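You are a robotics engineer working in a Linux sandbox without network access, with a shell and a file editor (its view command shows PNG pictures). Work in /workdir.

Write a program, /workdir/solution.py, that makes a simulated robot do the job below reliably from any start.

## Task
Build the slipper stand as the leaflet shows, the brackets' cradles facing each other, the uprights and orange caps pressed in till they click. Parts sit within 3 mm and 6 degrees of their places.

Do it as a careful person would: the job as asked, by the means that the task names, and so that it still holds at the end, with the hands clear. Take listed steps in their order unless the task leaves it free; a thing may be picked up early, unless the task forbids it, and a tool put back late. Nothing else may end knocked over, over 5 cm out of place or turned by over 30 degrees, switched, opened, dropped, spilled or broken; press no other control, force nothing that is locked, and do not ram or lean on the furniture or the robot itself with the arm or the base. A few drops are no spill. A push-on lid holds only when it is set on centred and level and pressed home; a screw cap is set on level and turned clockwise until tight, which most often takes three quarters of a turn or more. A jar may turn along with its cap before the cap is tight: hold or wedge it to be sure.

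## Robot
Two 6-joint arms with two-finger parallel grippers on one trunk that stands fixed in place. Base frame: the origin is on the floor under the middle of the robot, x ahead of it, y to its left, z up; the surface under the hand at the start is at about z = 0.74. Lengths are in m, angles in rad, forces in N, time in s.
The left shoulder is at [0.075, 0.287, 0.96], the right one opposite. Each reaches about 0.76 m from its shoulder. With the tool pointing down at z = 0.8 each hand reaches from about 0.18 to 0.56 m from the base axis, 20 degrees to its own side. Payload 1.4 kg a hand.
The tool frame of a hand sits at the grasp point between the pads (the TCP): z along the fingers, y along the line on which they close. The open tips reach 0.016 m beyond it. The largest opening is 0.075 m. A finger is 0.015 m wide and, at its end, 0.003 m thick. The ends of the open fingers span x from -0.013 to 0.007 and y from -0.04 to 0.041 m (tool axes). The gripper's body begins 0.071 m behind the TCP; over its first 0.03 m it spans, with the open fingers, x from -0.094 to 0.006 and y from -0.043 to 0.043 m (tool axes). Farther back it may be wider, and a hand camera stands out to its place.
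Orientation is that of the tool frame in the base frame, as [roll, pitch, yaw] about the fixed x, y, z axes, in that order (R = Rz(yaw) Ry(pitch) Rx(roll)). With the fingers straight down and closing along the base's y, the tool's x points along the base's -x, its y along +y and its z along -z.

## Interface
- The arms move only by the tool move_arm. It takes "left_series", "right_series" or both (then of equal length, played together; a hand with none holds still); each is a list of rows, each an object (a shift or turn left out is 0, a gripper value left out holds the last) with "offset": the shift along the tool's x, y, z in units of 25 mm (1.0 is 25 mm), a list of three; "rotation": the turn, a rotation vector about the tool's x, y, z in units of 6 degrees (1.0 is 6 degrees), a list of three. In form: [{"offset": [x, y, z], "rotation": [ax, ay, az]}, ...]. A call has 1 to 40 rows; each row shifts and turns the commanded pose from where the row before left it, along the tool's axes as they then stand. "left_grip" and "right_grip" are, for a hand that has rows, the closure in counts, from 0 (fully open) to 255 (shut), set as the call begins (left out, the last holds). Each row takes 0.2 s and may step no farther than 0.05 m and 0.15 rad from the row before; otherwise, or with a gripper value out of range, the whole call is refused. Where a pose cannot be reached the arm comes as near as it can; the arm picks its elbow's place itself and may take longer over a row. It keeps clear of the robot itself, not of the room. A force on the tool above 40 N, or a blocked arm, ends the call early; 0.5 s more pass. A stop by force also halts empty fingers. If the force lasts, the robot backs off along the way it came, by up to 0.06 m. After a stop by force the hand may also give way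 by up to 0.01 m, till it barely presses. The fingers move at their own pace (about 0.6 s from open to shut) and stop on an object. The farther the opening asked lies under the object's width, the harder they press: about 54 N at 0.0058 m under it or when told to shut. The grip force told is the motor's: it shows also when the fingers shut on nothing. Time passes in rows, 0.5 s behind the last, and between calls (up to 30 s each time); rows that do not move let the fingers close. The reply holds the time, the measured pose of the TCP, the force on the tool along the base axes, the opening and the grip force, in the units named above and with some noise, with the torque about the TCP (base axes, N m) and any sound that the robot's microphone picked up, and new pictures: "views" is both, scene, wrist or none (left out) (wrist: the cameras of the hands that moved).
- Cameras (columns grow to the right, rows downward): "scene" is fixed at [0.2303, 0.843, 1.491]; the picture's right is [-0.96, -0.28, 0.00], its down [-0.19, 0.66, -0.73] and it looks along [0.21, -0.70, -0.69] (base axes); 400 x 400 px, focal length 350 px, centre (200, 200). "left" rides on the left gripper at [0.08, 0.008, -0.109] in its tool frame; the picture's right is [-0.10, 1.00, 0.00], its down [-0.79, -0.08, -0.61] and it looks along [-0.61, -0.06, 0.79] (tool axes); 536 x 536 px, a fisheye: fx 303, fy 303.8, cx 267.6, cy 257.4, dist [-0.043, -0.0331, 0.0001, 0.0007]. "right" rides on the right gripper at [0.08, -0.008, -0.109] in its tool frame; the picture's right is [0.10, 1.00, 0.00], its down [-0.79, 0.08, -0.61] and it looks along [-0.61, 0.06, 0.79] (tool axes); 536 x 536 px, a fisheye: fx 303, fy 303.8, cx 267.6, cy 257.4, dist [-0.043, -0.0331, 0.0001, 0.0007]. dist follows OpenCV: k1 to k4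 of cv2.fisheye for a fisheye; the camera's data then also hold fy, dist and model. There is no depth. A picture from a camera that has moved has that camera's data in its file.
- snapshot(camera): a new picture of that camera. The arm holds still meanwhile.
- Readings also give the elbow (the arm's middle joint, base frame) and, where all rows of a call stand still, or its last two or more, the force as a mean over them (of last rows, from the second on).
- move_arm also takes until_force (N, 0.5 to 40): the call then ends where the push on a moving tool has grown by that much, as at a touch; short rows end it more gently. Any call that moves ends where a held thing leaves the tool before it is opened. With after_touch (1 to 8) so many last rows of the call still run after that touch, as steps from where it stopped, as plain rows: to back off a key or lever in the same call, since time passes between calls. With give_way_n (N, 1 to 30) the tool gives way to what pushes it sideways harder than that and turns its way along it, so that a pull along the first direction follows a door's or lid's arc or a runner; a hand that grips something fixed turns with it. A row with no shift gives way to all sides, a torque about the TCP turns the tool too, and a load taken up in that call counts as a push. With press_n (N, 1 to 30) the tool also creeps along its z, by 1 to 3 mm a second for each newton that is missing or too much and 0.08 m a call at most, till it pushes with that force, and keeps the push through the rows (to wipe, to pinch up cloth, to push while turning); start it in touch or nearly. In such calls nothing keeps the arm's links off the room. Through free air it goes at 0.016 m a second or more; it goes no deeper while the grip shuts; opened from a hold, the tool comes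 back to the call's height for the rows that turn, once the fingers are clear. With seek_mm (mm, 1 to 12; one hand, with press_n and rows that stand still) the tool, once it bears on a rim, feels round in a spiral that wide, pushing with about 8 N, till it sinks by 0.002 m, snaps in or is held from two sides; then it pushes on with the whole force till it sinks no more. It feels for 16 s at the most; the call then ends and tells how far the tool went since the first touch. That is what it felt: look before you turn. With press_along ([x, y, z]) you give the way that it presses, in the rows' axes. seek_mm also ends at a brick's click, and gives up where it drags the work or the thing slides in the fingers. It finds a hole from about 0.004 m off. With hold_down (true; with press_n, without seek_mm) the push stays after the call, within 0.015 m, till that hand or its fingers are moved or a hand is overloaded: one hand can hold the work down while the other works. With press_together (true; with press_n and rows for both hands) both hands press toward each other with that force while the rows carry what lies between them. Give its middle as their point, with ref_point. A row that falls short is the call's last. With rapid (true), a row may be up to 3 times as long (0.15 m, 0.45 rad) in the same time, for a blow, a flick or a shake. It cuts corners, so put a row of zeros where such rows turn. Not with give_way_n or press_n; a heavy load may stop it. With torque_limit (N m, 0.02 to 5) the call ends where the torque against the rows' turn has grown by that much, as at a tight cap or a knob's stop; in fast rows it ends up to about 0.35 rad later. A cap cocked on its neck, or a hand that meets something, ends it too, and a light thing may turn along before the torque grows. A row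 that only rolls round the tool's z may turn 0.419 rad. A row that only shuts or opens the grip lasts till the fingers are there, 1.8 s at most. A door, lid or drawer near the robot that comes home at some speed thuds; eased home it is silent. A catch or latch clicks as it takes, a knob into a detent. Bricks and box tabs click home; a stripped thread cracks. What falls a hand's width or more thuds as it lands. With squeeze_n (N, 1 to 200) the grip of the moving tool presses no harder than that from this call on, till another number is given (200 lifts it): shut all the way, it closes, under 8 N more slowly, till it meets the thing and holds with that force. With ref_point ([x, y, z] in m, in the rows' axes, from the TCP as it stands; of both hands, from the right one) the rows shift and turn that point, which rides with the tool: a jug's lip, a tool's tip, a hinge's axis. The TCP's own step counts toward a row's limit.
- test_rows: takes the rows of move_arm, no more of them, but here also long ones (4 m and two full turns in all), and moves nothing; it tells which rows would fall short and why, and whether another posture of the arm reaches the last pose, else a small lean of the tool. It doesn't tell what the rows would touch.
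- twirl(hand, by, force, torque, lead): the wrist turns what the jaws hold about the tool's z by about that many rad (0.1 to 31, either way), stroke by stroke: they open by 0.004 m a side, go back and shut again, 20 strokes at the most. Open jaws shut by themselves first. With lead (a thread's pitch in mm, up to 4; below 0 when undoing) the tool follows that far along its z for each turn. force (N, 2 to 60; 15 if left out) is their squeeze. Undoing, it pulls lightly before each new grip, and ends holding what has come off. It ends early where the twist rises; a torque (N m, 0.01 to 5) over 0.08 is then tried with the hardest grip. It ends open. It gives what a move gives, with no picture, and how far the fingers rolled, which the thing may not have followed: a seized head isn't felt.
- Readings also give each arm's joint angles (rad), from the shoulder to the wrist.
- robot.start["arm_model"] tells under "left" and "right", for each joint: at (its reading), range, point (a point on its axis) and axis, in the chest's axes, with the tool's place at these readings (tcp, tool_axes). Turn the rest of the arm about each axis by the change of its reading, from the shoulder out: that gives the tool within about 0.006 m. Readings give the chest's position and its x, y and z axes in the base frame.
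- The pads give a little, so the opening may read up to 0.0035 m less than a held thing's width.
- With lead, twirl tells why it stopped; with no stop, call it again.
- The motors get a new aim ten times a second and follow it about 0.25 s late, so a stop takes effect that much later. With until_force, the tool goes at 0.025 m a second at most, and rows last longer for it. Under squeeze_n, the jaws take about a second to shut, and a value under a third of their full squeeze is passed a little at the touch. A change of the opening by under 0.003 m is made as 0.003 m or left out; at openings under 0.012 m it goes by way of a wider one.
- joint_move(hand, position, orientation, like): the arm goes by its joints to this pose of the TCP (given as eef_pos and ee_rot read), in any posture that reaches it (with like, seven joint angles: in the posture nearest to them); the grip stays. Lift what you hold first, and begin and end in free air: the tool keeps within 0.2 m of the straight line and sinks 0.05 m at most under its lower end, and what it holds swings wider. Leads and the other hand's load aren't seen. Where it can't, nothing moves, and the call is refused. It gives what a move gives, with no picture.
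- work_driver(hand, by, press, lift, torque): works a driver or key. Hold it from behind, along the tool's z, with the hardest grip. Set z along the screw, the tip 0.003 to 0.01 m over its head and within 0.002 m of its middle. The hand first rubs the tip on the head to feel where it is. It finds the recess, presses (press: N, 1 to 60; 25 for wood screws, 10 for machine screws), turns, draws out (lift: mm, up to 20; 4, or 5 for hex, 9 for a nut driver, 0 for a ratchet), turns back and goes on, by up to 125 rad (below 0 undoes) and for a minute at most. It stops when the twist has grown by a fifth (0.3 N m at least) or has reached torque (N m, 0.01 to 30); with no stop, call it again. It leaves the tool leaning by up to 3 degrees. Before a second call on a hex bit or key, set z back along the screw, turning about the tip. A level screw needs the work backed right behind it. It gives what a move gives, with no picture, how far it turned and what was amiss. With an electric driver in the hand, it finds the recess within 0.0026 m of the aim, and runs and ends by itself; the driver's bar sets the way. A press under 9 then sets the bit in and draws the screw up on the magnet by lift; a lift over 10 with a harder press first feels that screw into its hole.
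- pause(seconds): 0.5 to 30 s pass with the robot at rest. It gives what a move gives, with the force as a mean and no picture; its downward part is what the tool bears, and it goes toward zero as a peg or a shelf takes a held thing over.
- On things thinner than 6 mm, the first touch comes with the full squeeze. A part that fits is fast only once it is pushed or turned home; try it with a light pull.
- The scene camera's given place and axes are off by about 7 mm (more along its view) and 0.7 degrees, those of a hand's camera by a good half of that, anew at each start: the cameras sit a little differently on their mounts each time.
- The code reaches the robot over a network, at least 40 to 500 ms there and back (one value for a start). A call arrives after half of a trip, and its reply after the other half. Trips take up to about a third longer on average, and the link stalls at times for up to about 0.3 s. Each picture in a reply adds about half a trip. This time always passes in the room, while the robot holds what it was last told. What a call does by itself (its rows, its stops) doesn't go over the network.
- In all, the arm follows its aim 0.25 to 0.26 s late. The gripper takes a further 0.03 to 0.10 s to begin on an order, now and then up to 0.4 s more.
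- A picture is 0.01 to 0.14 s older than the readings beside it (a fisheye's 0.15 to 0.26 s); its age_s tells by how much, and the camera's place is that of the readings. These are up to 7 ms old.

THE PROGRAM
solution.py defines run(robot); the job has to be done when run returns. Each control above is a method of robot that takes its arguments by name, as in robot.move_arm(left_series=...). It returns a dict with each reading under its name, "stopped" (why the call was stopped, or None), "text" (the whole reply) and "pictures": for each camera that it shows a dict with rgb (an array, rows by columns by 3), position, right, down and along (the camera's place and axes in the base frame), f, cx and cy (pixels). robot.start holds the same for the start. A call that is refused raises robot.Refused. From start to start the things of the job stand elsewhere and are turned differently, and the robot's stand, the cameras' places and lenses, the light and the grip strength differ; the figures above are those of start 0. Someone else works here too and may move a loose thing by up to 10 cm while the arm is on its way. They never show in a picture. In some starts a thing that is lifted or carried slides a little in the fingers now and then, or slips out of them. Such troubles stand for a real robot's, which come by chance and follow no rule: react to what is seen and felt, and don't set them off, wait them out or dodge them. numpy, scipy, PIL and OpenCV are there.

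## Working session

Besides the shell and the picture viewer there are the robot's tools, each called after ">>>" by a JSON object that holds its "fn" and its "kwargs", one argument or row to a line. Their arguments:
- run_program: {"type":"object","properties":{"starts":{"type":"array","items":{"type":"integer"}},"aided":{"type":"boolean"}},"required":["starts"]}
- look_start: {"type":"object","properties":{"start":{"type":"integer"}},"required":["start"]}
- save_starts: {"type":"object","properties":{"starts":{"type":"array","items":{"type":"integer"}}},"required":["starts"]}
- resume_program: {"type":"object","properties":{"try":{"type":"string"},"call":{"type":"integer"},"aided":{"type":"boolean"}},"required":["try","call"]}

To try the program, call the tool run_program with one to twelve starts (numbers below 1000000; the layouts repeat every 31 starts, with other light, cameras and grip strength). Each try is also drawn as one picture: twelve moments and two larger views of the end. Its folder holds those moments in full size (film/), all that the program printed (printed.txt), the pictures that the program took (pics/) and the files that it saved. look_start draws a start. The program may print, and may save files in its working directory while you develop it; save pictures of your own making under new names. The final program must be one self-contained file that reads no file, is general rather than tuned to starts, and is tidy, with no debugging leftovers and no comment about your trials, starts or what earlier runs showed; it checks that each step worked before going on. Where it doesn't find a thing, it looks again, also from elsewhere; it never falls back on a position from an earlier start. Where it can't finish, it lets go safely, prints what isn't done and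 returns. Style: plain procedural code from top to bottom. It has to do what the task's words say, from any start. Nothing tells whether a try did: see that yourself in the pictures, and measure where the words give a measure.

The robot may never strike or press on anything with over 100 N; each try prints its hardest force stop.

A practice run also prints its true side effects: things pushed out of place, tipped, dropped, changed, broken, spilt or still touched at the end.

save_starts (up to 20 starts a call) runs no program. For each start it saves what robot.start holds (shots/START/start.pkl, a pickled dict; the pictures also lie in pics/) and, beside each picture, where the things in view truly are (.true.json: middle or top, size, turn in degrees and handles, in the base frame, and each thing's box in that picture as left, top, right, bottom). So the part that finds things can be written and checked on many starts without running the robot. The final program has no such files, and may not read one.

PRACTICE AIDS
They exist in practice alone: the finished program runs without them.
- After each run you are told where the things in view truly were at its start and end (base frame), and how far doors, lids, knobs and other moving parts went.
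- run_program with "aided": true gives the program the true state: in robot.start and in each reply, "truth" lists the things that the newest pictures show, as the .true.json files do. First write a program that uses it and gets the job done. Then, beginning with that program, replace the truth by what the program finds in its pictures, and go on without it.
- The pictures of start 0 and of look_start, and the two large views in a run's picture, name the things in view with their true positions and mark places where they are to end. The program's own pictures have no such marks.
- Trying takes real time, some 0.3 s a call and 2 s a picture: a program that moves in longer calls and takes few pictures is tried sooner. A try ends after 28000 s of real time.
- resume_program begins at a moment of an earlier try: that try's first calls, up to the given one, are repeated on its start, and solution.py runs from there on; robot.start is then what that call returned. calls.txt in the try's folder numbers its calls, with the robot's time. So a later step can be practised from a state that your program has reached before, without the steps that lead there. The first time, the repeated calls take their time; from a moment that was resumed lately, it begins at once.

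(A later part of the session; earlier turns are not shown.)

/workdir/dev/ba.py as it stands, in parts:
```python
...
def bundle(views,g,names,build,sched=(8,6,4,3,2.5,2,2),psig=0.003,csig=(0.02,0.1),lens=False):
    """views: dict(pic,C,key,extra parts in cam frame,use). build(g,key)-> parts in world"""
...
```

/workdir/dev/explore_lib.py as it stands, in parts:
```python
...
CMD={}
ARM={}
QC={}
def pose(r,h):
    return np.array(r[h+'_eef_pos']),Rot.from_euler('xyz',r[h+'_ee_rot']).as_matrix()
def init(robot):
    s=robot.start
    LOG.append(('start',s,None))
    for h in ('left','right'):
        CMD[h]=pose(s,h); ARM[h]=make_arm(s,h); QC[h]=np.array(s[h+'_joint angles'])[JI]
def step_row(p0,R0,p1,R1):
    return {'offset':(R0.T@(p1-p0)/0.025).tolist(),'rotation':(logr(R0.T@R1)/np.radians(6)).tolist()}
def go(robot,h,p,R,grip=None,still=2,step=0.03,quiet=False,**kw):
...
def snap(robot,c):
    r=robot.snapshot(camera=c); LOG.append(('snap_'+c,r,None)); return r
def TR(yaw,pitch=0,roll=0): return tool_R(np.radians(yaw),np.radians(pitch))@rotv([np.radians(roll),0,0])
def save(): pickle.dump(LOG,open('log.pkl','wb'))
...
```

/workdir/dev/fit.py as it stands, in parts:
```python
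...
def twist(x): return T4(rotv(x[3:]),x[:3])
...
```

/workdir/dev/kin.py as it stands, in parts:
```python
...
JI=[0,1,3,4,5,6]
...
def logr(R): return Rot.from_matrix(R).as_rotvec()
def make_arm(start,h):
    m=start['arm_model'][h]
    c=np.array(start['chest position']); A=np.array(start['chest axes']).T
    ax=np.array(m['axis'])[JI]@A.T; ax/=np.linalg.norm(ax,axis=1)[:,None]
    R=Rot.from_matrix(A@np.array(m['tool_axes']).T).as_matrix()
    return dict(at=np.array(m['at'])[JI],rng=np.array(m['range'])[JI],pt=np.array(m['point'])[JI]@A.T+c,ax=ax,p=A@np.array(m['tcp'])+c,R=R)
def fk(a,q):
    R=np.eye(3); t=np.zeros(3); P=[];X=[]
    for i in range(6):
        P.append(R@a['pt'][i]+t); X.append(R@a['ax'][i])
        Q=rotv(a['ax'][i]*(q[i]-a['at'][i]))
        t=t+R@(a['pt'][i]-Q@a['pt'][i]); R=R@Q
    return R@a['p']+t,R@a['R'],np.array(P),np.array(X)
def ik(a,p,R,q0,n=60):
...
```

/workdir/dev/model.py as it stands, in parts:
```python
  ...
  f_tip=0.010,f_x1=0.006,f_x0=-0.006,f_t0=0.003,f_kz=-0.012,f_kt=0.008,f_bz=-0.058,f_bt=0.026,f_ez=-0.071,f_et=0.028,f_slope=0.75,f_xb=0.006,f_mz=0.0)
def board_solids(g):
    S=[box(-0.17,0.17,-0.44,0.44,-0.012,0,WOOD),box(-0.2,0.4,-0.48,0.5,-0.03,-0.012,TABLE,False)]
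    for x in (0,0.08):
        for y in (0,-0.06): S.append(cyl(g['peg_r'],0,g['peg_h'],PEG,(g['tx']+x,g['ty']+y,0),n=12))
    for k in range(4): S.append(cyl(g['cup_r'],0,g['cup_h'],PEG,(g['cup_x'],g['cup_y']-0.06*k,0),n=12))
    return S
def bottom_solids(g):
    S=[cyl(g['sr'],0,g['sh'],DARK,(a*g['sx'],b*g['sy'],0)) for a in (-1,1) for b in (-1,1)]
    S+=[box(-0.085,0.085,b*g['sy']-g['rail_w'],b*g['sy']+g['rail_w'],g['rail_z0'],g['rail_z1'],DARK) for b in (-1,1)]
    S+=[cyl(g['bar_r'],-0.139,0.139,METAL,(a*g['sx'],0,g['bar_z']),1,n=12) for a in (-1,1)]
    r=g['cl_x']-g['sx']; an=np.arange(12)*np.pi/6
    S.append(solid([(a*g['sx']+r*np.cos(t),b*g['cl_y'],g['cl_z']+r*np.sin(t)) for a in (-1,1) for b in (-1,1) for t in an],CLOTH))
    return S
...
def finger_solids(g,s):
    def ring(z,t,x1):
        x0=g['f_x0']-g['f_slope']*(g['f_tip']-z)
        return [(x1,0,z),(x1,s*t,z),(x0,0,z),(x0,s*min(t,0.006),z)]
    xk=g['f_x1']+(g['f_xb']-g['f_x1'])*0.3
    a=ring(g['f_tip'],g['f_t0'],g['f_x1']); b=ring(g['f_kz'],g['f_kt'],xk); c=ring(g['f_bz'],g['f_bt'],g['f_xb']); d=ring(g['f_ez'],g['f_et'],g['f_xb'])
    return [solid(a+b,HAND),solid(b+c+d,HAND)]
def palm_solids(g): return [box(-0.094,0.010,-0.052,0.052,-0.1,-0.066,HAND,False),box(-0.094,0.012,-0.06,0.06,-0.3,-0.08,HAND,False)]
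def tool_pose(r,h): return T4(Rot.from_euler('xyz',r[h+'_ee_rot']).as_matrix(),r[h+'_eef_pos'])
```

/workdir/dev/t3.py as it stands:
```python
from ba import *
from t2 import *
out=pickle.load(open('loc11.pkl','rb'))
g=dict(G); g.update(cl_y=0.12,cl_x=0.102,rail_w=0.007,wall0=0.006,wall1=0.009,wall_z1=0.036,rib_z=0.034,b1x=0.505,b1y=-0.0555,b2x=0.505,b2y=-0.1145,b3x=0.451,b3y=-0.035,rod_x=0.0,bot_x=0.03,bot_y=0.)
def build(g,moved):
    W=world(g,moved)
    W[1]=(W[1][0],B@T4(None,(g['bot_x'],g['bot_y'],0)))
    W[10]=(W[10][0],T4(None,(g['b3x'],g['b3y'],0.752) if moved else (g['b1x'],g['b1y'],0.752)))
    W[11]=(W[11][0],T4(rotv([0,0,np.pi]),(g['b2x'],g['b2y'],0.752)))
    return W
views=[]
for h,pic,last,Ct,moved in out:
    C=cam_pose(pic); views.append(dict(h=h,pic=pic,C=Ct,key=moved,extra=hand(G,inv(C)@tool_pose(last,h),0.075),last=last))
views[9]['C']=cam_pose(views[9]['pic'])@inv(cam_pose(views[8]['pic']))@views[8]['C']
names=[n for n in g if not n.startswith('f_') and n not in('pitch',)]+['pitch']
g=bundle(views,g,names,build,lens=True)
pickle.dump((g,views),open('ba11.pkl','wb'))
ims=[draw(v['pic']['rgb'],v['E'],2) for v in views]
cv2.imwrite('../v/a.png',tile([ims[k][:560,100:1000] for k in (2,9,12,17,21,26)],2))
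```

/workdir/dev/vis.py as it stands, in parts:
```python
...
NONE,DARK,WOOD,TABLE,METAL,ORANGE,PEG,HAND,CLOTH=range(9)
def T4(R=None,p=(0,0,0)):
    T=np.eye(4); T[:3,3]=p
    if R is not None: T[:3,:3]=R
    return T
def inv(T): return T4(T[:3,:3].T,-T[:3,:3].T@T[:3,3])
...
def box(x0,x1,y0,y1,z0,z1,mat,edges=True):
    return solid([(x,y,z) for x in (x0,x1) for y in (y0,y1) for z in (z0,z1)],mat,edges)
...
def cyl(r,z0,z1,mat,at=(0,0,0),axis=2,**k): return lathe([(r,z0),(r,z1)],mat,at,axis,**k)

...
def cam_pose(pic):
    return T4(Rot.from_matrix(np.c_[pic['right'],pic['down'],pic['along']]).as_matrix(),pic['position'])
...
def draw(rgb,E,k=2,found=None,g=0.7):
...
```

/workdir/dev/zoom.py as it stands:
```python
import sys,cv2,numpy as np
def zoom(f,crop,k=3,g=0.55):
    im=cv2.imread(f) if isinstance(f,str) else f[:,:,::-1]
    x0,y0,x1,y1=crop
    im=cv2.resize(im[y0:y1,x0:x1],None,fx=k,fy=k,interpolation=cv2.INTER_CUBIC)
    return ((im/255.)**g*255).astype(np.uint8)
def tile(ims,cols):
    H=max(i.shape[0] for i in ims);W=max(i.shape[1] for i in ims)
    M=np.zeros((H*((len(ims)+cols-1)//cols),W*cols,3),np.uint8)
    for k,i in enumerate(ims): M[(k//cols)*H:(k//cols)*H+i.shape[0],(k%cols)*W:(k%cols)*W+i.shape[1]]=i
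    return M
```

View /workdir/v/a.png

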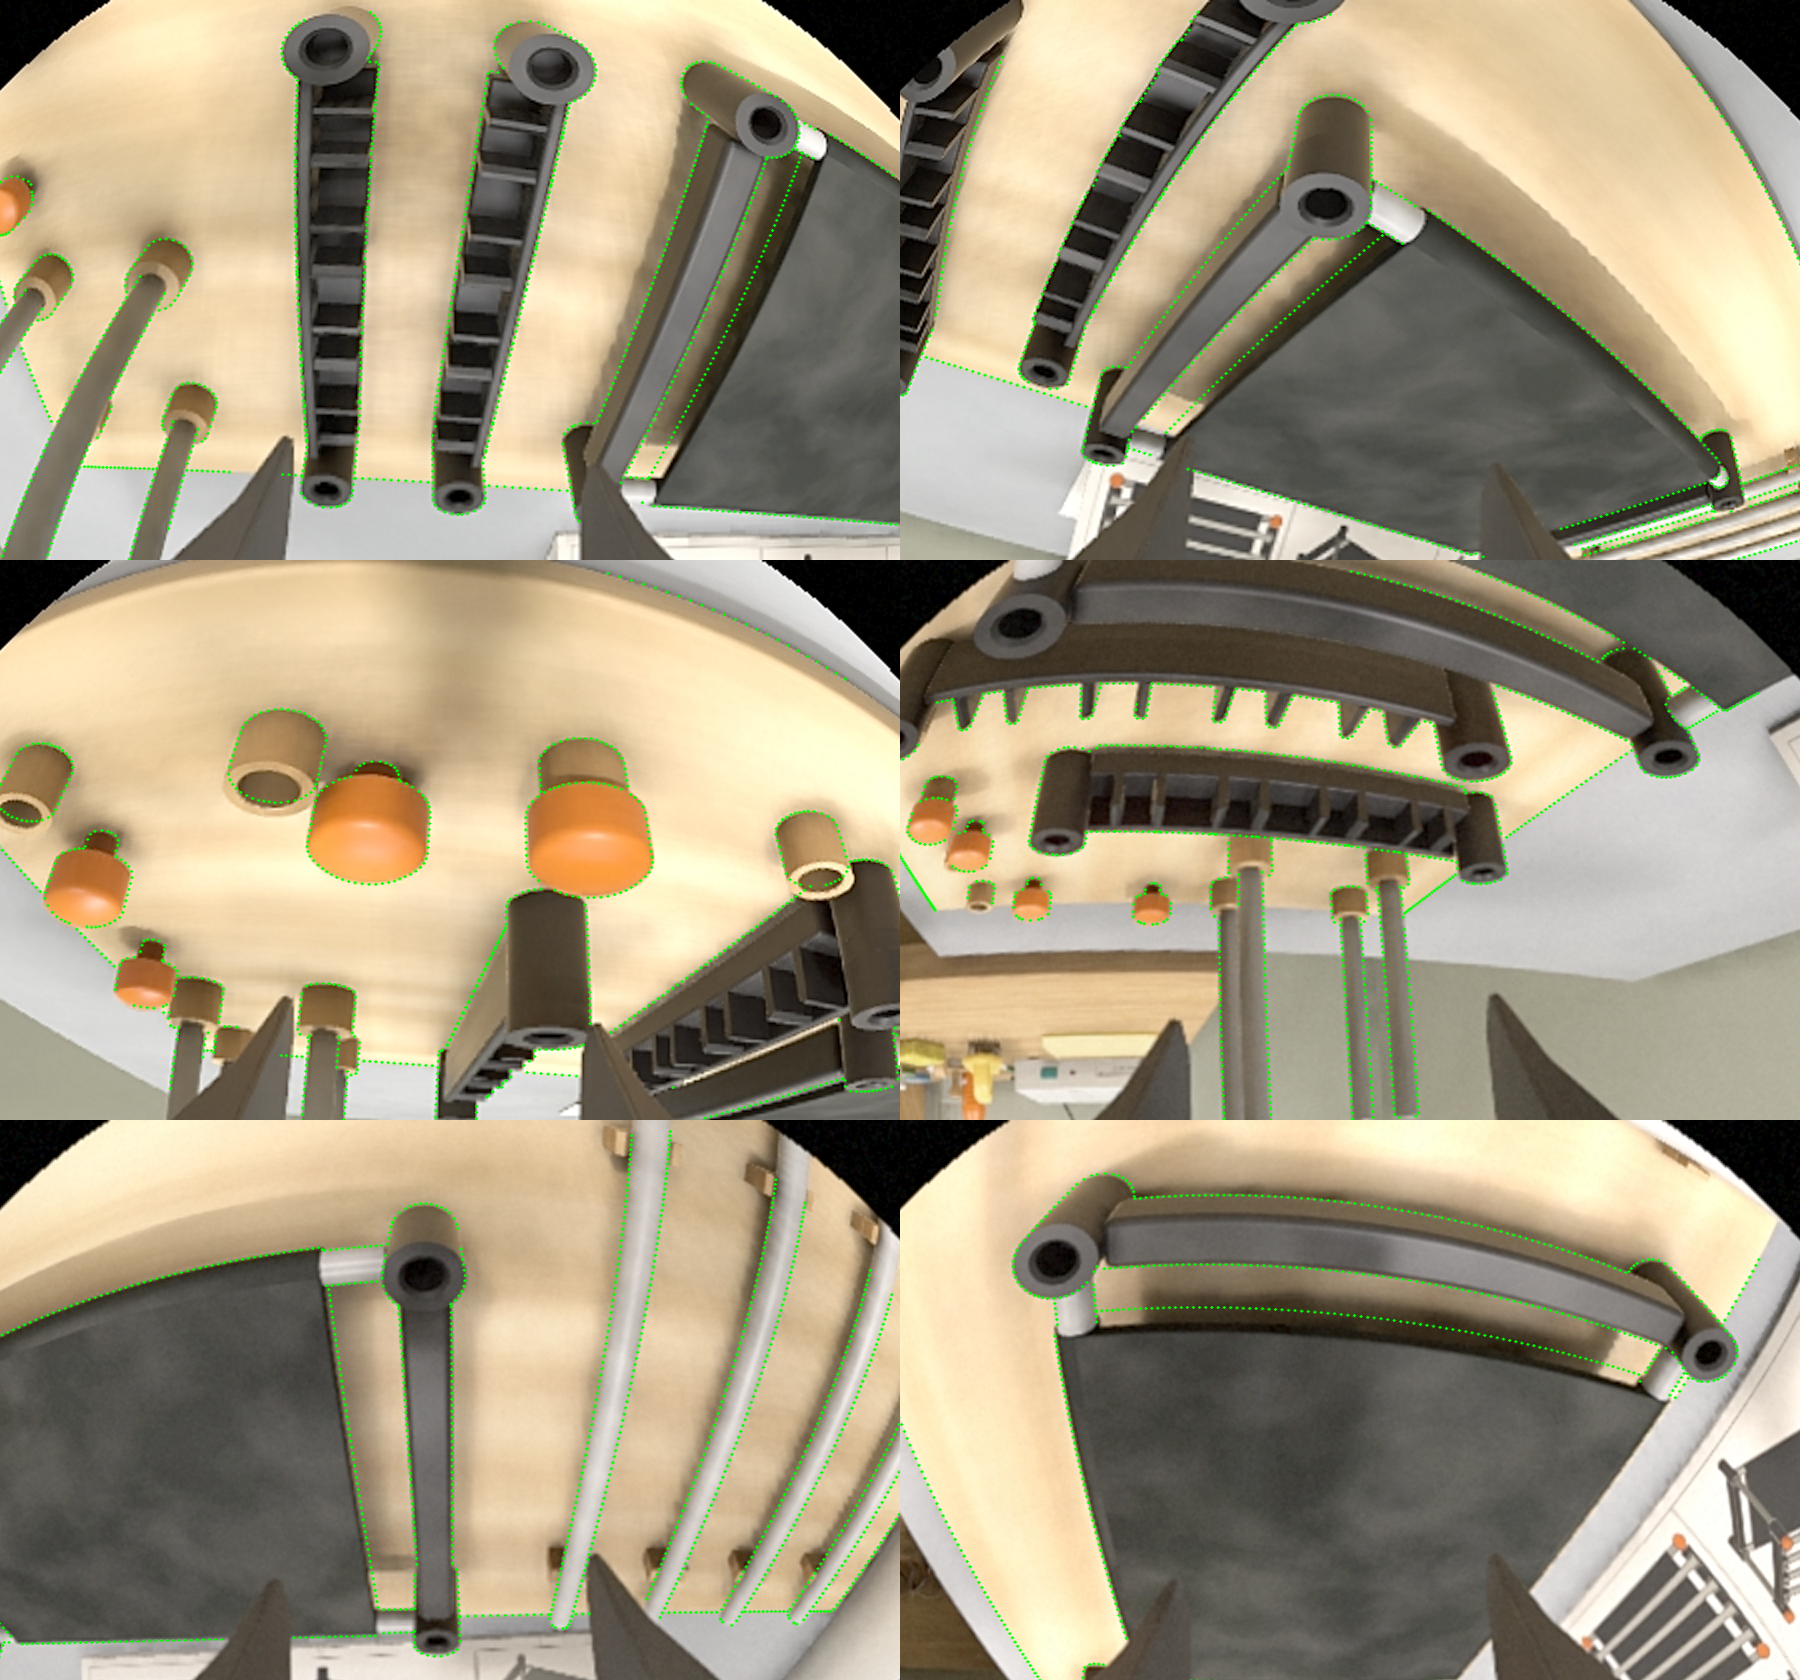

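```bash
cd /workdir/dev; python3 - <<'EOF'
s=open('model.py').read()
a=s.index("    r=g['cl_x']-g['sx']"); b=s.index("    return S\ndef bracket")
s=s[:a]+"""    S+=[cyl(g['cl_r'],-g['cl_y'],g['cl_y'],CLOTH,(a*g['sx'],0,g['bar_z']),1,n=12) for a in (-1,1)]
    S.append(box(-g['sx'],g['sx'],-g['cl_y'],g['cl_y'],g['cl_z0'],g['bar_z']+g['cl_r'],CLOTH))
"""+s[b:]
s=s.replace("def board_solids","""G.update(sx=0.095,sr=0.0117,rail_w=0.0078,rail_z0=0.021,rail_z1=0.0385,cl_r=0.0073,cl_y=0.119,cl_z0=0.037,bar_z=0.0315,bar_r=0.006,peg_r=0.0117,peg_h=0.018,cup_r=0.0088,cup_h=0.012,
  br_s=0.095,wall0=0.005,wall1=0.0088,wall_z1=0.031,bar_x=-0.0125,base_z=0.015,rib_z=0.031,rib_x=-0.013,rib_in=0.0066,rib_top=0.007,rib_t=0.0034,cap_r=0.0118,cap_rt=0.008,cap_top=0.0235,stem_r=0.0047,rod_z=0.0158)
def board_solids""")
open('model.py','w').write(s)
s=open('t3.py').read()
s=s.replace("cl_y=0.12,cl_x=0.102,rail_w=0.007,wall0=0.006,wall1=0.009,wall_z1=0.036,rib_z=0.034,","").replace("not in('pitch',)]+['pitch']","not in('sy','bot_x','bot_y','cl_x','cl_z','rib_knee','rod_x','ty')]").replace("lens=True","lens=False,sched=(5,4,3,2.5,2,2)")
open('t3.py','w').write(s)
EOF
python3 t3.py | tail -3 | cut -c1-1200
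cat > t4.py <<'EOF'
import pickle
from ba import *
from zoom import tile
np.set_printoptions(precision=2,suppress=True,linewidth=200)
g=dict(G); g.update(f_tip=0.008)
def build(g,key): return [(finger_solids(g,s),T4(None,(0,s*0.0375,0))) for s in (-1,1)]
views=[]
for s in range(31):
    st=pickle.load(open(f'../shots/{s}/start.pkl','rb'))
    for h in ('left','right'):
        pic=st['pictures'][h]; C=inv(tool_pose(st,h))@cam_pose(pic)
        views.append(dict(h=h,pic=pic,C=C,C0=C,key=0,extra=[(palm_solids(g),inv(C))]))
for h in ('left','right'):
    Cs=[v['C'] for v in views if v['h']==h]; print(h,np.mean(Cs,0).round(4).tolist(),np.std(Cs,0).max())
names=[n for n in g if n.startswith('f_') and n not in('f_mz','f_ez','f_x1')]
g=bundle(views,g,names,build,sched=(14,10,8,6,4,3,2,2),csig=(0.003,0.007),psig=0.005)
D=np.array([np.r_[(v['C'][:3,3]-v['C0'][:3,3])*1000,np.degrees(logr(v['C'][:3,:3]@v['C0'][:3,:3].T))] for v in views])
print(D[0::2].mean(0),D[0::2].std(0)); print(D[1::2].mean(0),D[1::2].std(0)); print(g['f_slope'])
ims=[draw(v['pic']['rgb'],v['E'],3) for v in views]
cv2.imwrite('../v/a.png',tile([ims[k][580:1250,200:1450] for k in (23,26)],1))
EOF
python3 t4.py | cut -c1-600
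```

```text
2 good 0.783 med 0.231 extra [-0.22]
sx=95.30(0.06) sr=11.47(0.05) sh=47.05(0.11) rail_w=7.69(0.06) rail_z0=22.41(0.13) rail_z1=39.30(0.14) cl_y=119.78(0.07) bar_z=32.38(0.08) bar_r=5.97(0.05) peg_r=11.53(0.06) peg_h=19.48(0.27) cup_r=8.72(0.06) cup_h=10.82(0.23) cup_x=-125.48(0.09) cup_y=-225.09(0.07) br_r=11.77(0.05) br_h=40.84(0.09) br_s=95.17(0.06) wall0=4.17(0.14) wall1=8.77(0.06) wall_z1=31.35(0.10) wall_z0=0.23(0.12) bar_x=-12.18(0.08) base_z=15.77(0.21) rib_z=31.29(0.11) rib_x=-13.08(0.07) rib_in=6.42(0.12) rib_t=3.51(0.11) pitch=42.01(0.05) rib_top=6.96(0.09) rod_z=16.56(0.09) rod_y=220.75(0.07) rod_r=5.99(0.02) tube_r=6.37(0.02) tx=34.56(0.07) cap_r=11.75(0.05) cap_z0=10.19(0.11) cap_z1=20.46(0.13) cap_top=22.72(0.31) cap_rt=9.31(0.47) stem_r=4.26(0.15) cl_r=7.20(0.06) cl_z0=33.86(0.13) b1x=504.83(0.18) b1y=-54.99(0.08) b2x=504.89(0.09) b2y=-115.19(0.05) b3x=450.49(0.07) b3y=-34.56(0.05)
[np.float64(0.75), np.float64(0.84), np.float64(0.83), np.float64(0.75), np.float64(0.88), np.float64(0.86), np.float64(0.8), np.float64(0.85), np.float64(0.71), np.float64(0.78), np.float64(0.84), np.float64(0.71), np.float64(0.7), np.float64(0.74), np.float64(0.72), np.float64(0.73), np.float64(0.88), np.float64(0.89), np.float64(0.84), np.float64(0.89), np.float64(0.78), np.float64(0.77), np.float64(0.81), np.float64(0.72), np.float64(0.74), np.float64(0.81), np.float64(0.7), np.float64(0.66)]
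left [[-0.0973, -0.7871, -0.6092, 0.0802], [0.9953, -0.0769, -0.0596, 0.0079], [0.0, -0.6121, 0.7908, -0.1089], [0.0, 0.0, 0.0, 1.0]] 0.0011756105587222548
right [[0.0977, -0.7869, -0.6093, 0.08], [0.9952, 0.0773, 0.0597, -0.0079], [0.0001, -0.6122, 0.7907, -0.1097], [0.0, 0.0, 0.0, 1.0]] 0.0012054681887977879
14 good 0.491 med 0.724 extra [0.47]
10 good 0.656 med 0.431 extra [2.18]
8 good 0.708 med 0.357 extra [2.12]
6 good 0.723 med 0.335 extra [1.9]
4 good 0.726 med 0.302 extra [1.64]
3 good 0.722 med 0.264 extra [1.71]
2 good 0.696 med 0.262 extra [1.21]
2 good 0.718 med 0.252 extra [1.46]
f_tip=11.22(0.65) f_x0=-5.23(0.31) f_t0=1.59(0.30) f_kz=-15.84(0.43) f_kt=5.58(0.31) f_bz=-55.11(0.25) f_bt=19.10(0.43) f_et=19.17(0.42) f_slope=715.85(3.01) f_xb=9.69(0.31)
[np.float64(0.56), np.float64(0.71), np.float64(0.77), np.float64(0.68), np.float64(0.69), np.float64(0.83), np.float64(0.77), np.float64(0.64), np.float64(0.69), np.float64(0.77), np.float64(0.75), np.float64(0.82), np.float64(0.81), np.float64(0.76), np.float64(0.69), np.float64(0.8), np.float64(0.68), np.float64(0.84), np.float64(0.63), np.float64(0.72), np.float64(0.7), np.float64(0.83), np.float64(0.7), np.float64(0.62), np.float64(0.68), np.float64(0.67), np.float64(0.21), np.float64(0.89), np.float64(0.69), np.float64(0.78), np.float64(0.79), np.float64(0.86), np.float64(0.8), np.float6
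[-1.39 -0.71 -0.95 -0.18  0.05  0.09] [3.28 2.1  3.91 0.27 0.21 0.17]
[-1.33  0.82 -0.44 -0.01  0.   -0.14] [3.07 1.81 4.29 0.21 0.21 0.14]
0.7158450533485005
```

View /workdir/v/a.png

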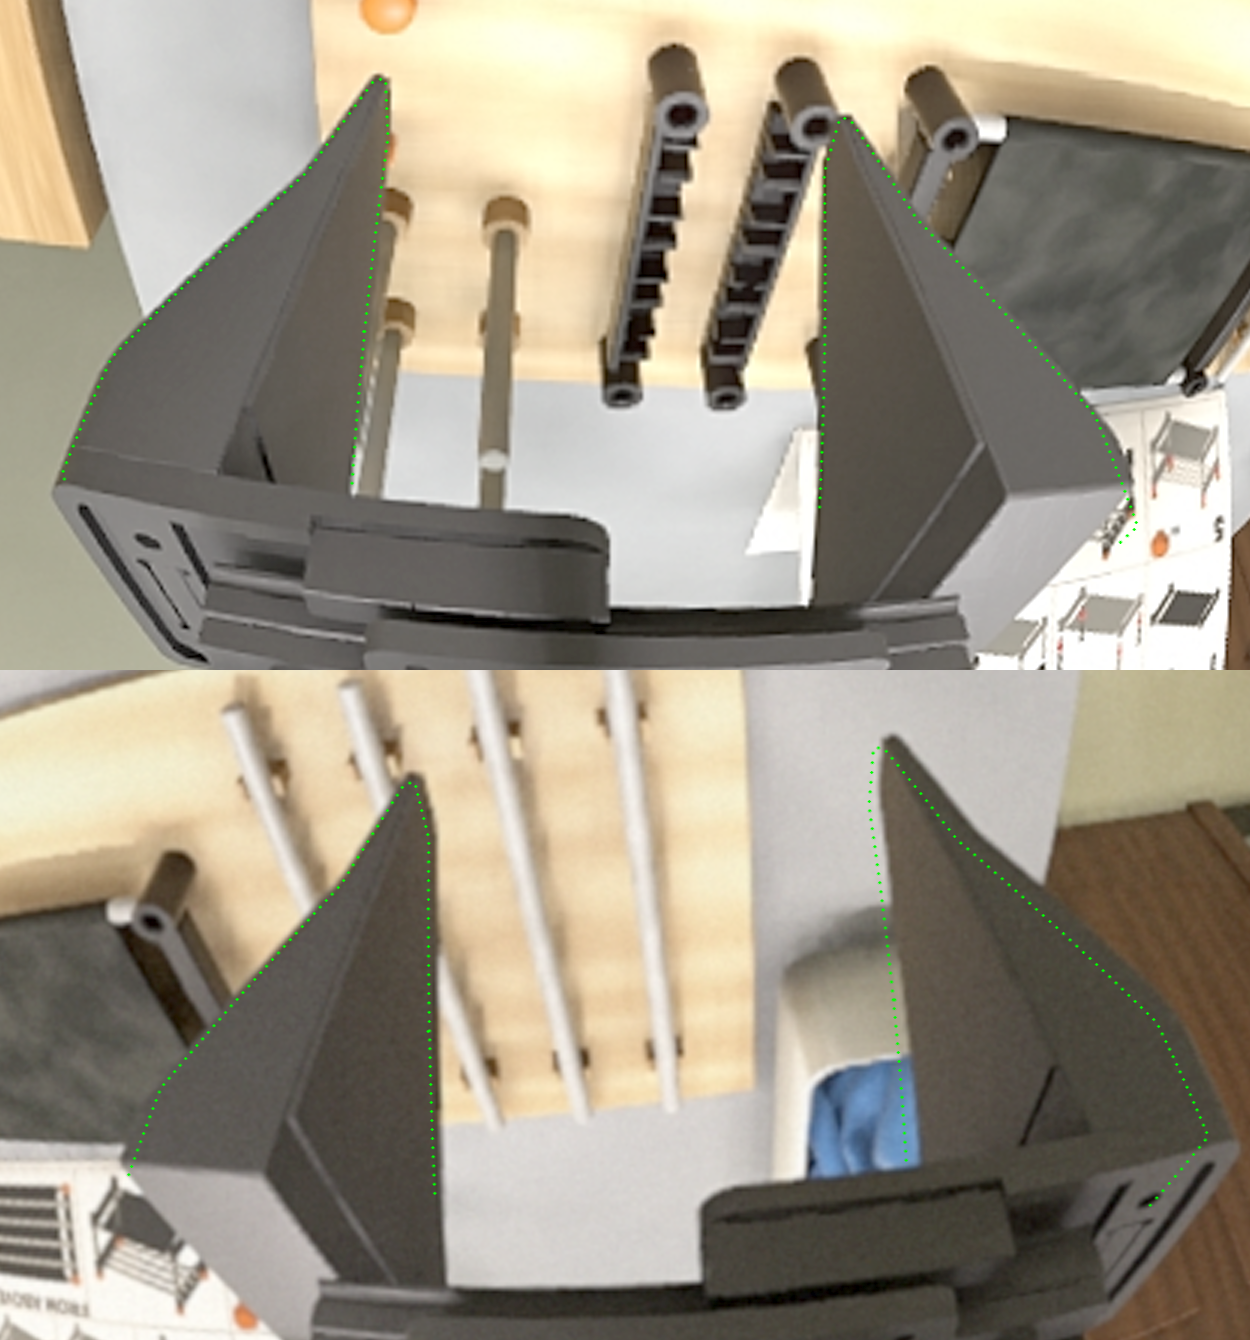

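```bash
cd /workdir/dev; cat > t5.py <<'EOF'
import pickle
from ba import *
from scipy.optimize import least_squares
np.set_printoptions(precision=1,suppress=True,linewidth=200)
g,views=pickle.load(open('ba11.pkl','rb'))
LOG=pickle.load(open('../runs/005_start11/log.pkl','rb')); st=LOG[0][1]
cm={id(r):c for _,r,c in LOG}; qc={r['time_s']:c[2] for _,r,c in LOG if c}
def grav(a,q):
    p,R,P,X=fk(a,q); pts=[(1,(P[1]+P[2])/2,1.4),(2,(P[2]+P[3])/2,0.9),(3,P[4],0.45),(4,P[5],0.4),(5,p+R@[-0.04,0,-0.08],0.7)]
    return np.array([sum(m*np.cross(c-P[i],[0,0,-9.81])@X[i] for j,c,m in pts if j>=i) for i in range(6)])
for h in ('right','left'):
    a=make_arm(st,h); V=[v for v in views if v['h']==h]
    Q=[np.array(v['last'][h+'_joint angles'])[JI] for v in V]
    print('fk vs read',np.abs([np.r_[(fk(a,q)[0]-tool_pose(v['last'],h)[:3,3])*1000,np.degrees(logr(fk(a,q)[1]@tool_pose(v['last'],h)[:3,:3].T))*10] for q,v in zip(Q,V)]).max(0))
    M=[inv(tool_pose(v['last'],h))@cam_pose(v['pic']) for v in V]; print('mount',np.mean(M,0)[:3,3]*1000,np.std(M,0)[:3,3]*1000)
    Tq=[grav(a,q) for q in Q]; Sg=[np.sign(qc[v['last']['time_s']]-q) for q,v in zip(Q,V)]
    for mode in (0,1,2,3):
        def res(x,pr=True):
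            out=[]
            for v,q,tq,sg in zip(V,Q,Tq,Sg):
                d=x[:6]+(mode&1)*x[12:18]*tq+(mode>>1)*x[18:24]*sg
                p0,R0,_,_=fk(a,q); p,R,_,_=fk(a,q+d)
                C=T4(R,p)@inv(T4(R0,p0))@cam_pose(v['pic'])@twist(x[6:12])
                out.append(np.r_[(v['C'][:3,3]-C[:3,3])*1000,np.degrees(logr(v['C'][:3,:3]@C[:3,:3].T))*5])
            return np.r_[np.ravel(out),x[:6]/0.05,x[6:9]/0.004,x[9:12]/0.007,x[12:18]/0.02,x[18:]/0.01] if pr else np.array(out)
        x=least_squares(res,np.zeros(24)).x; r=res(x,False); r[:,3:]/=5
        print(h,mode,'rms',r.std(0).round(2).tolist(),'off',x[:6]*1000,'mount',x[6:12]*1000,'flex',x[12:18]*1000,'lash',x[18:]*1000)
    print(np.array(Tq).mean(0),np.array(Tq).std(0))
    print(np.c_[np.array([q-qc[v['last']['time_s']] for q,v in zip(Q,V)])*1000,np.array(Tq),r[:,:3],r[:,3:]*10])
EOF
python3 t5.py
```

```text
fk vs read [0.8 0.4 0.5 0.8 1.2 1.1]
mount [  79.2   -7.9 -109.7] [0.3 0.4 0.2]
right 0 rms [1.0, 1.08, 1.13, 0.19, 0.25, 0.28] off [  5.6 -18.3  26.8 -32.5   6.6 -10. ] mount [-1.9 -2.8 -7.  -0.7  8.2  7.2] flex [0. 0. 0. 0. 0. 0.] lash [0. 0. 0. 0. 0. 0.]
right 1 rms [0.88, 0.98, 1.06, 0.19, 0.23, 0.24] off [  5.7 -25.3  24.3 -31.6   1.9 -10.1] mount [-2.1 -3.4 -5.7 -5.2  4.   4.1] flex [ 0.   0.6  0.1  7.4 28.5  0.2] lash [0. 0. 0. 0. 0. 0.]
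right 2 rms [0.84, 1.11, 1.21, 0.19, 0.14, 0.2] off [  5.2 -18.5  25.3 -29.    6.7 -10.2] mount [-1.7 -3.1 -6.2 -3.7  8.2  7.1] flex [-0.  0. -0.  0. -0. -0.] lash [-0.9 -0.3  0.8 -2.3 -3.5 -1.3]
right 3 rms [0.78, 1.02, 1.03, 0.17, 0.17, 0.19] off [  5.1 -29.8  28.8 -28.9   3.2 -10.4] mount [-1.8 -3.3 -5.4 -6.2  5.1  4.8] flex [ 0.   1.  -0.6  4.2 20.2  0.3] lash [-0.7 -1.1  0.3 -2.  -3.1 -1.1]
[ 0.   9.6  5.4  0.8 -0.  -0. ] [0.  2.1 0.5 0.3 0.1 0. ]
[[ -6.6  -8.9  14.7   6.6 -17.9 -14.    0.    8.2   5.1   0.1   0.   -0.   -0.7   0.5  -0.2  -0.9   3.2  -3.5]
 [ -6.4  -7.1  -3.   23.  -20.5 -11.4   0.   10.7   5.3   0.4  -0.   -0.    0.2  -1.1  -1.4   1.8  -1.7  -2.7]
 [  6.2 -16.7 -21.8  26.2 -15.9  14.4   0.   11.7   5.5   0.6  -0.1  -0.   -0.8  -0.8  -1.2   1.6  -2.5   0.3]
 [  5.7 -25.3  -6.9  21.2 -18.   15.9   0.   12.1   5.8   0.9  -0.1  -0.   -0.9  -1.1  -0.4   1.3  -1.8   0.6]
 [  9.1 -19.5 -12.8  20.8 -13.8  16.5   0.   12.4   6.1   1.2  -0.1  -0.   -1.   -1.4   0.3  -0.2  -1.8   0.8]
 [ -8.2  29.4  26.9 -22.3  15.4 -13.2   0.   10.9   5.7   0.8  -0.1   0.   -0.6  -1.5  -1.8  -1.4  -2.   -0.6]
 [ -9.7  28.7   6.4   7.1  16.7  14.    0.   10.5   6.    1.    0.2  -0.   -0.9   0.8   0.7  -0.8  -1.5  -1.9]
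 [ -6.9 -19.4   3.9  -9.6  22.3  17.2   0.   12.    5.9   1.    0.3   0.   -2.    0.1   0.2  -0.2  -1.8  -0.8]
 [ -5.   48.1 -29.2  31.4 -19.9 -17.8   0.   10.5   5.8   1.1   0.1  -0.    1.    2.    0.1  -3.5   0.6   4.7]
 [ -6.8  -6.7 -19.3  10.6 -16.3 -15.4   0.   10.4   5.8   1.1  -0.1  -0.    0.8   0.3  -1.3  -2.7  -2.7  -0. ]
 [  1.3  29.8 -10.8 -20.2   8.  -24.9   0.    7.8   4.9   0.4  -0.1   0.   -0.5   1.7   0.2  -0.1   1.1  -0.1]
 [  1.8  26.7 -16.9  28.7 -15.3  13.1   0.    7.3   4.7   0.8  -0.1   0.   -0.5   0.5   1.2  -0.6   1.4  -0. ]
 [  4.2  23.2 -12.4  22.7 -18.5  13.8   0.    6.8   4.4   1.2  -0.2  -0.   -0.1  -0.3   1.6  -0.8   0.9   2.2]
 [  5.9 -26.7  29.1 -22.9  18.9  17.    0.    6.8   4.6   0.5  -0.    0.    0.1  -0.3   1.2   2.2   0.6  -0.3]
 [  0.8  20.   16.8 -14.5  15.5   4.6   0.    6.5   5.2   0.3  -0.    0.    0.9   0.5   1.    2.5  -0.4  -2. ]]
fk vs read [0.5 0.8 0.7 0.6 0.9 0.8]
mount [  79.8    7.4 -108.7] [0.2 0.4 0.1]
left 0 rms [3.11, 5.02, 2.22, 0.25, 0.26, 0.34] off [  0.6 -65.6  69.8 -78.4 -11.4  56.5] mount [ 1.1 -3.7 -2.   2.5 -0.4 -2.4] flex [0. 0. 0. 0. 0. 0.] lash [0. 0. 0. 0. 0. 0.]
left 1 rms [2.97, 5.09, 1.85, 0.17, 0.29, 0.31] off [ -1.2 -87.7  81.5 -76.  -17.1  53.9] mount [ 0.9 -4.8  0.2 -2.7  2.4 -0. ] flex [-0.   2.  -2.6 10.7 35.4 -0.4] lash [0. 0. 0. 0. 0. 0.]
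left 2 rms [2.89, 4.89, 1.98, 0.25, 0.27, 0.28] off [ -0.3 -65.3  65.3 -71.5 -12.   54.1] mount [ 0.7 -4.3 -1.3 -1.7  0.2 -1.9] flex [-0.  0. -0. -0.  0. -0.] lash [ 1.5 -0.7 -3.  -5.6 -5.  -2.3]
left 3 rms [2.92, 4.9, 1.67, 0.2, 0.27, 0.25] off [ -1.1 -81.9  85.1 -70.4 -17.4  52.5] mount [ 0.7 -5.1  0.2 -5.9  3.3  0.5] flex [-0.   1.6 -4.1  8.9 32.6 -0.5] lash [ 1.7 -0.4 -2.9 -4.4 -4.8 -2.3]
[ 0.   9.1  5.5  0.9  0.1 -0. ] [0.  1.3 0.4 0.3 0.1 0. ]
[[  1.4 -20.6 -12.   23.7 -21.7  11.8   0.    7.8   5.6   0.6  -0.   -0.   -0.3  -2.    0.7  -0.8  -1.4  -1.4]
 [ -7.2 -20.2  26.3  24.1  13.9  14.7   0.    9.5   6.1   1.1   0.1  -0.   -3.   -3.9   1.4  -1.8  -4.8   5.3]
 [ -2.3 -18.7  25.   14.1  19.   19.7   0.   11.1   5.9   1.2   0.2  -0.   -6.   -2.9   0.3  -1.   -6.1   2.3]
 [  7.3  39.3 -13.9  15.4 -17.2 -10.8   0.   10.8   5.7   1.4   0.2  -0.   -8.9  -6.1   0.    2.5  -3.6  -1.8]
 [ -2.2  24.8  31.3 -34.9 -23.1 -18.3   0.    9.8   6.    1.1   0.1  -0.   -4.2  -5.    1.4   1.1  -2.9   2.4]
 [  6.2  18.9  24.9 -20.5 -15.3 -11.2   0.    9.1   5.5   0.6  -0.   -0.   -0.3  -0.   -0.4  -0.1   0.1  -1.7]
 [  2.2 -20.1  -6.1  15.3  20.8  17.7   0.    8.7   5.3   0.6  -0.    0.    0.4   3.   -1.5  -2.8   0.7  -1.1]
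 [  6.8  20.9  -8.4  24.3  16.   13.5   0.    7.    5.    1.1   0.    0.    0.1   2.6   3.2  -3.7   3.4  -1.2]
 [  0.3 -21.1  26.1 -27.6  15.1  16.4   0.    8.3   5.3   0.8   0.1   0.    0.2   8.7  -0.6  -2.7   1.2  -0.2]
 [  5.3  34.5  -8.5   7.   20.1  12.9   0.    7.6   4.7   1.1   0.1  -0.   -0.5   8.6   0.2  -5.6   2.9  -2.5]
 [ -4.2 -31.2  33.5 -33.5 -21.9 -16.4   0.   11.    5.8   1.    0.1  -0.   -1.9   7.3  -4.   -0.6  -0.1   3.5]
 [ -8.7  30.   12.4 -25.4  16.   11.8   0.    9.7   5.1   0.3   0.3  -0.   -4.    1.8  -1.3   0.4  -1.4   2.8]
 [  1.6  22.2  25.9 -21.3 -20.9 -19.1   0.    7.7   5.4   0.4   0.   -0.    1.7   4.5   0.9  -0.7   0.6  -2.6]]
```

```bash
cd /workdir/dev; cat > t6.py <<'EOF'
import pickle
from model import *
np.set_printoptions(precision=2,suppress=True,linewidth=200)
LOG=pickle.load(open('../runs/005_start11/log.pkl','rb')); st=LOG[0][1]
for h in ('right','left'):
    a=make_arm(st,h); D=[];T=[]
    for n,r,c in LOG:
        if n!=h: continue
        Tt=tool_pose(r,h); q,e=ik(a,Tt[:3,3],Tt[:3,:3],c[2]); p,R,P,X=fk(a,q)
        J=np.vstack([np.cross(X,p-P).T,X.T])
        D.append(c[2]-q); T.append(J.T@np.r_[r[h+'_mean force'],r[h+'_ft_torque']])
    D=np.array(D);T=np.array(T)
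    for i in range(6):
        k=np.polyfit(D[:,i],T[:,i],1); print(h,i,k,np.std(np.polyval(k,D[:,i])-T[:,i]).round(3))
EOF
python3 t6.py; ls -la --time-style=full-iso ../runs/005_start11/ | head -12
```

```text
right 0 [-20.94   0.07] 0.158
right 1 [-0.89  0.16] 0.581
right 2 [-44.62   0.14] 0.748
right 3 [11.7   0.17] 0.787
right 4 [-1.84 -0.02] 0.107
right 5 [-4.39  0.01] 0.086
left 0 [6.37 0.05] 0.157
left 1 [-0.04  0.33] 0.449
left 2 [-51.8   -0.34] 0.45
left 3 [5.12 0.15] 0.687
left 4 [-2.09 -0.  ] 0.084
left 5 [-4.69 -0.  ] 0.066
total 26968
drwxr-xr-x 4 agent agent     4096 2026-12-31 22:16:35.557228474 +0000 .
drwxr-xr-x 5 agent agent     4096 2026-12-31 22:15:36.509226316 +0000 ..
-rw-r--r-- 1 agent agent     1045 1970-01-01 00:00:00.000000000 +0000 calls.txt
drwxr-xr-x 2 agent agent     4096 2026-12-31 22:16:35.549228474 +0000 film
-rw-r--r-- 1 agent agent  1159765 1970-01-01 00:00:00.000000000 +0000 film.png
-rw-r--r-- 1 agent agent 26419163 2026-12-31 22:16:25.073228091 +0000 log.pkl
drwxr-xr-x 2 agent agent     4096 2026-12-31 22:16:25.016859625 +0000 pics
-rw-r--r-- 1 agent agent     3668 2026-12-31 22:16:24.440593319 +0000 printed.txt
-rw-r--r-- 1 agent agent     4233 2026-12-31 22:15:36.515564866 +0000 solution.py
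```

```bash
cd /workdir; cat > dev/e3.py <<'EOF'
def qread(r,h):
    p,R=pose(r,h); return ik(ARM[h],p,R,np.array(r[h+'_joint angles'])[JI])[0]
def goq(robot,h,q,n=1,still=0,**kw):
    rows=[];pa,Ra=CMD[h]
    for i in range(1,n+1):
        pb,Rb=fk(ARM[h],QC[h]+(q-QC[h])*i/n)[:2]; rows.append(step_row(pa,Ra,pb,Rb)); pa,Ra=pb,Rb
    r=robot.move_arm(**{h+'_series':rows+[{'offset':[0,0,0]}]*still},**kw)
    CMD[h]=(pa,Ra); QC[h]=q; LOG.append((h,r,(pa,Ra,q)))
    return r
def show(tag,r,h):
    p,R=pose(r,h)
    print(tag,r['time_s'],p.round(4),'dq',((qread(r,h)-QC[h])*1000).round(0),'F',r[h+'_ft_force'],r[h+'_ft_torque'],r['stopped'] or '')
def run(robot):
    init(robot)
    h='right'
    go(robot,h,[0.42,-0.10,0.97],TR(10,25)); go(robot,h,[0.50,-0.05,0.95],TR(10,35))
    for g in (0,85,170,210,255):
        go(robot,h,*CMD[h],grip=g,still=4); snap(robot,h)
    q0=QC[h].copy()
    for sg,n in ((-1,14),(1,16),(-1,12)):
        for k in range(n):
            r=goq(robot,h,QC[h]+sg*0.005); print('step',((QC[h]-q0)*1000).round()[0],((qread(r,h)-q0)*1000).round(1))
    for t in (0.5,3,10):
        r=robot.pause(seconds=t); print('pause',t,((qread(r,h)-q0)*1000).round(1))
    p,R=np.array([0.36,0.0,0.88]),TR(30,20)
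    r=robot.joint_move(hand=h,position=p.tolist(),orientation=Rot.from_matrix(R).as_euler('xyz').tolist())
    CMD[h]=(p,R); QC[h]=ik(ARM[h],p,R,QC[h])[0]; show('jm',r,h); print(r['text'].split('right_elbow')[1])
    r=go(robot,h,[0.34,0.0,0.82],TR(30,10)); show('go',r,h)
    r=go(robot,h,[0.34,0.0,0.79],TR(30,10)); show('go',r,h)
    for k in range(12):
        r=go(robot,h,CMD[h][0]+[0,0,-0.008],CMD[h][1],quiet=True); show('down %.3f'%CMD[h][0][2],r,h)
        if r['stopped']: break
    r=go(robot,h,[0.34,0.0,0.80],TR(30,10)); show('go',r,h)
    r=go(robot,h,[0.34,0.0,0.72],TR(30,10),step=0.005,until_force=6,still=0); show('uf',r,h); print(r['text'].split('right_elbow')[1])
    r=go(robot,h,*CMD[h]); show('still',r,h)
    r=go(robot,h,CMD[h][0]+[0,0,0.03],CMD[h][1]); show('up30',r,h)
    r=go(robot,h,CMD[h][0]-[0,0,0.025],CMD[h][1]); show('down25',r,h)
    r=go(robot,h,*CMD[h],still=12,press_n=20); show('press',r,h); print(r['text'].split('right_elbow')[1])
    r=go(robot,h,*CMD[h]); show('still',r,h)
    r=go(robot,h,CMD[h][0]+[0,0,0.03],CMD[h][1]); show('up30',r,h)
    r=go(robot,h,CMD[h][0]+[0,0,0.03],CMD[h][1]); show('up30',r,h)
    h='left'
    go(robot,h,[0.42,0.40,0.97],TR(10,25)); go(robot,h,[0.58,0.42,0.95],TR(15,40))
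    for g in (0,85,170,210,255):
        go(robot,h,*CMD[h],grip=g,still=4); snap(robot,h)
    save()
EOF
cat dev/kin.py dev/explore_lib.py dev/e3.py > solution.py
```

```text
(no output)
```

>>> {"fn": "run_program", "kwargs": {
  "starts": [24]
}}

```text
start 24: the program ran to its end; ended at 118 s after 93 calls; force stops 0; side effects: none; picture: runs/006_start24/film.png
truly, at the start (base frame, m): side bracket middle [0.505, -0.106, 0.772], turned -90.0 degrees; side bracket middle [0.505, -0.164, 0.772], turned 90.0 degrees; shelf rod middle [0.47, 0.331, 0.768], turned 0.0 degrees; shelf rod middle [0.47, 0.386, 0.768], turned 0.0 degrees; shelf rod middle [0.47, 0.441, 0.768], turned 0.0 degrees; shelf rod middle [0.47, 0.496, 0.768], turned 0.0 degrees; upright tube middle [0.505, -0.235, 0.827], turned -90.0 degrees; upright tube middle [0.505, -0.295, 0.827], turned -90.0 degrees; upright tube middle [0.585, -0.235, 0.827], turned -90.0 degrees; upright tube middle [0.585, -0.295, 0.827], turned -90.0 degrees; corner cap middle [0.393, -0.226, 0.764], turned 1.0 degrees; corner cap middle [0.445, -0.208, 0.764], turned -154.0 degrees; corner cap middle [0.452, -0.307, 0.764], turned -23.0 degrees; corner cap middle [0.341, -0.196, 0.764], turned -155.0 degrees; slipper stand bottom middle [0.5, 0.11, 0.775], turned -90.0 degrees; slipper stand board middle [0.47, 0.11, 0.755], turned -90.0 degrees
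truly, at the end (base frame, m): side bracket middle [0.505, -0.106, 0.772], turned -90.0 degrees; side bracket middle [0.505, -0.164, 0.772], turned 90.0 degrees; shelf rod middle [0.47, 0.331, 0.768], turned 0.0 degrees; shelf rod middle [0.47, 0.386, 0.768], turned 0.0 degrees; shelf rod middle [0.47, 0.441, 0.768], turned 0.0 degrees; shelf rod middle [0.47, 0.496, 0.768], turned 0.0 degrees; upright tube middle [0.505, -0.235, 0.827], turned -90.0 degrees; upright tube middle [0.505, -0.295, 0.827], turned -90.0 degrees; upright tube middle [0.585, -0.235, 0.827], turned -90.0 degrees; upright tube middle [0.585, -0.295, 0.827], turned -90.0 degrees; corner cap middle [0.341, -0.196, 0.764], turned -155.0 degrees; slipper stand board middle [0.47, 0.11, 0.755], turned -90.0 degrees; slipper stand bottom middle [0.5, 0.11, 0.775], turned -90.0 degrees; blue football shirt middle [0.666, 0.65, 0.782], its own corners (two of the hem, then the upper outer ends) [[0.602, 0.657, 0.746], [0.681, 0.674, 0.745], [0.694, 0.576, 0.77], [0.611, 0.701, 0.745]], the middle of its top edge [0.759, 0.59, 0.746], 15% lying open; small laundry basket middle [0.665, 0.645, 0.782], turned -90.0 degrees; slipper stand leaflet middle [0.764, 0.02, 0.873], turned -88.0 degrees
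7] dq [ -2. -61. -30. 110.  17. -10.] [-1 -1 -1  1 -1 -1] F [-0.4, -0.2, -2.1] w 0.0  
up30 94.6 [ 0.3408 -0.0057  0.7807] dq [ -3. -62. -30. 111.  16. -11.] F [-0.4, -0.2, -2.1] [0.02, -0.01, -0.01] 
r 95.9 [0.34  0.    0.725] e [ 5.5 -0.1 54.8] dq [  -2. -119.  -38.  147.   17.  -10.] [-1  1  1 -1  1 -1] F [0.1, -1.1, 0.9] w 0.0  
down25 95.9 [ 0.3455 -0.0001  0.7798] dq [  -2. -121.  -36.  145.   18.   -9.] F [0.1, -1.1, 0.9] [-0.08, 0.03, 0.04] 
r 99.1 [0.34  0.    0.725] e [ 8.6  1.3 42.6] dq [ -5. -72. -71. 147.  17.  -8.] [0 0 0 0 0 0] F [-6.4, -6.3, 19.3] w 0.0  
press 99.1 [0.3486 0.0013 0.7676] dq [ -5. -73. -68. 145.  16. -10.] F [-6.4, -6.3, 19.3] [0.01, 0.01, -0.08] 
: [0.2029, -0.1511, 1.147]
right joints allow a turn about the tool's z of: [1.745, -2.443]
chest position: [-0.0002, 0.0, 0.96]
chest axes: [[1.0, 0.0, 0.0003], [0.0, 1.0, 0.0001], [-0.0003, -0.0001, 1.0]]
r 100.4 [0.34  0.    0.725] e [ 8.6  1.3 42.6] dq [ -5. -70. -71. 147.  17.  -8.] [0 0 0 0 0 0] F [-5.2, -6.8, 19.5] w 0.0  
still 100.4 [0.3486 0.0013 0.7676] dq [ -5. -72. -68. 145.  16. -10.] F [-5.2, -6.8, 19.5] [-0.04, 0.05, -0.01] 
r 101.9 [0.34  0.    0.755] e [ 8.7  0.9 13.8] dq [ -5.  -2. -60.  68.  15. -10.] [ 1 -1 -1  1 -1  1] F [-4.0, -3.0, 6.0] w 0.0  
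up30 101.9 [0.3487 0.0009 0.7688] dq [ -6.  -5. -57.  66.  16. -10.] F [-4.0, -3.0, 6.0] [-0.01, -0.04, 0.0] 
r 103.3 [0.34  0.    0.785] e [  8.    0.7 -12.7] dq [ -5.  59. -48.   3.  15. -10.] [-1 -1 -1  1 -1 -1] F [-1.2, -0.9, -2.0] w 0.0  
up30 103.3 [0.348  0.0007 0.7723] dq [ -5.  58. -48.   5.  16.  -9.] F [-1.2, -0.9, -2.0] [0.04, -0.02, 0.0] 
l 105.4 [0.42 0.4  0.97] e [-5.1  3.6 10.9] dq [ -9. -24. -13.  30.  10. -11.] [ 1  1  1 -1 -1  1] F [-0.5, 0.9, 0.8] w 0.075  
l 107.7 [0.58 0.42 0.95] e [-10.3   0.6   1.4] dq [ -9. -20.  15.  32. -16. -10.] [ 1  1 -1 -1  1  1] F [-4.3, -1.3, 0.1] w 0.075  
l 109.4 [0.58 0.42 0.95] e [-10.    0.5   1.5] dq [ -9. -20.  13.  30. -14. -10.] [0 0 0 0 0 0] F [-3.6, -0.8, -0.3] w 0.075  
l 111.5 [0.58 0.42 0.95] e [-8.9  0.4  2.4] dq [ -9. -20.  13.  25. -16. -10.] [0 0 0 0 0 0] F [-3.2, -0.4, -0.2] w 0.0499  
l 113.6 [0.58 0.42 0.95] e [-8.6  0.3  2.4] dq [ -8. -19.  12.  25. -14. -10.] [0 0 0 0 0 0] F [-4.1, -1.2, -1.4] w 0.025  
l 115.7 [0.58 0.42 0.95] e [-8.1  0.3  2.5] dq [ -8. -19.  12.  25. -14. -10.] [0 0 0 0 0 0] F [-5.6, -1.1, -1.2] w 0.013  
l 117.8 [0.58 0.42 0.95] e [-7.8  0.2  2.7] dq [ -8. -19.  10.  25. -14. -10.] [0 0 0 0 0 0] F [-5.1, -0.6, -1.8] w 0.0
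```

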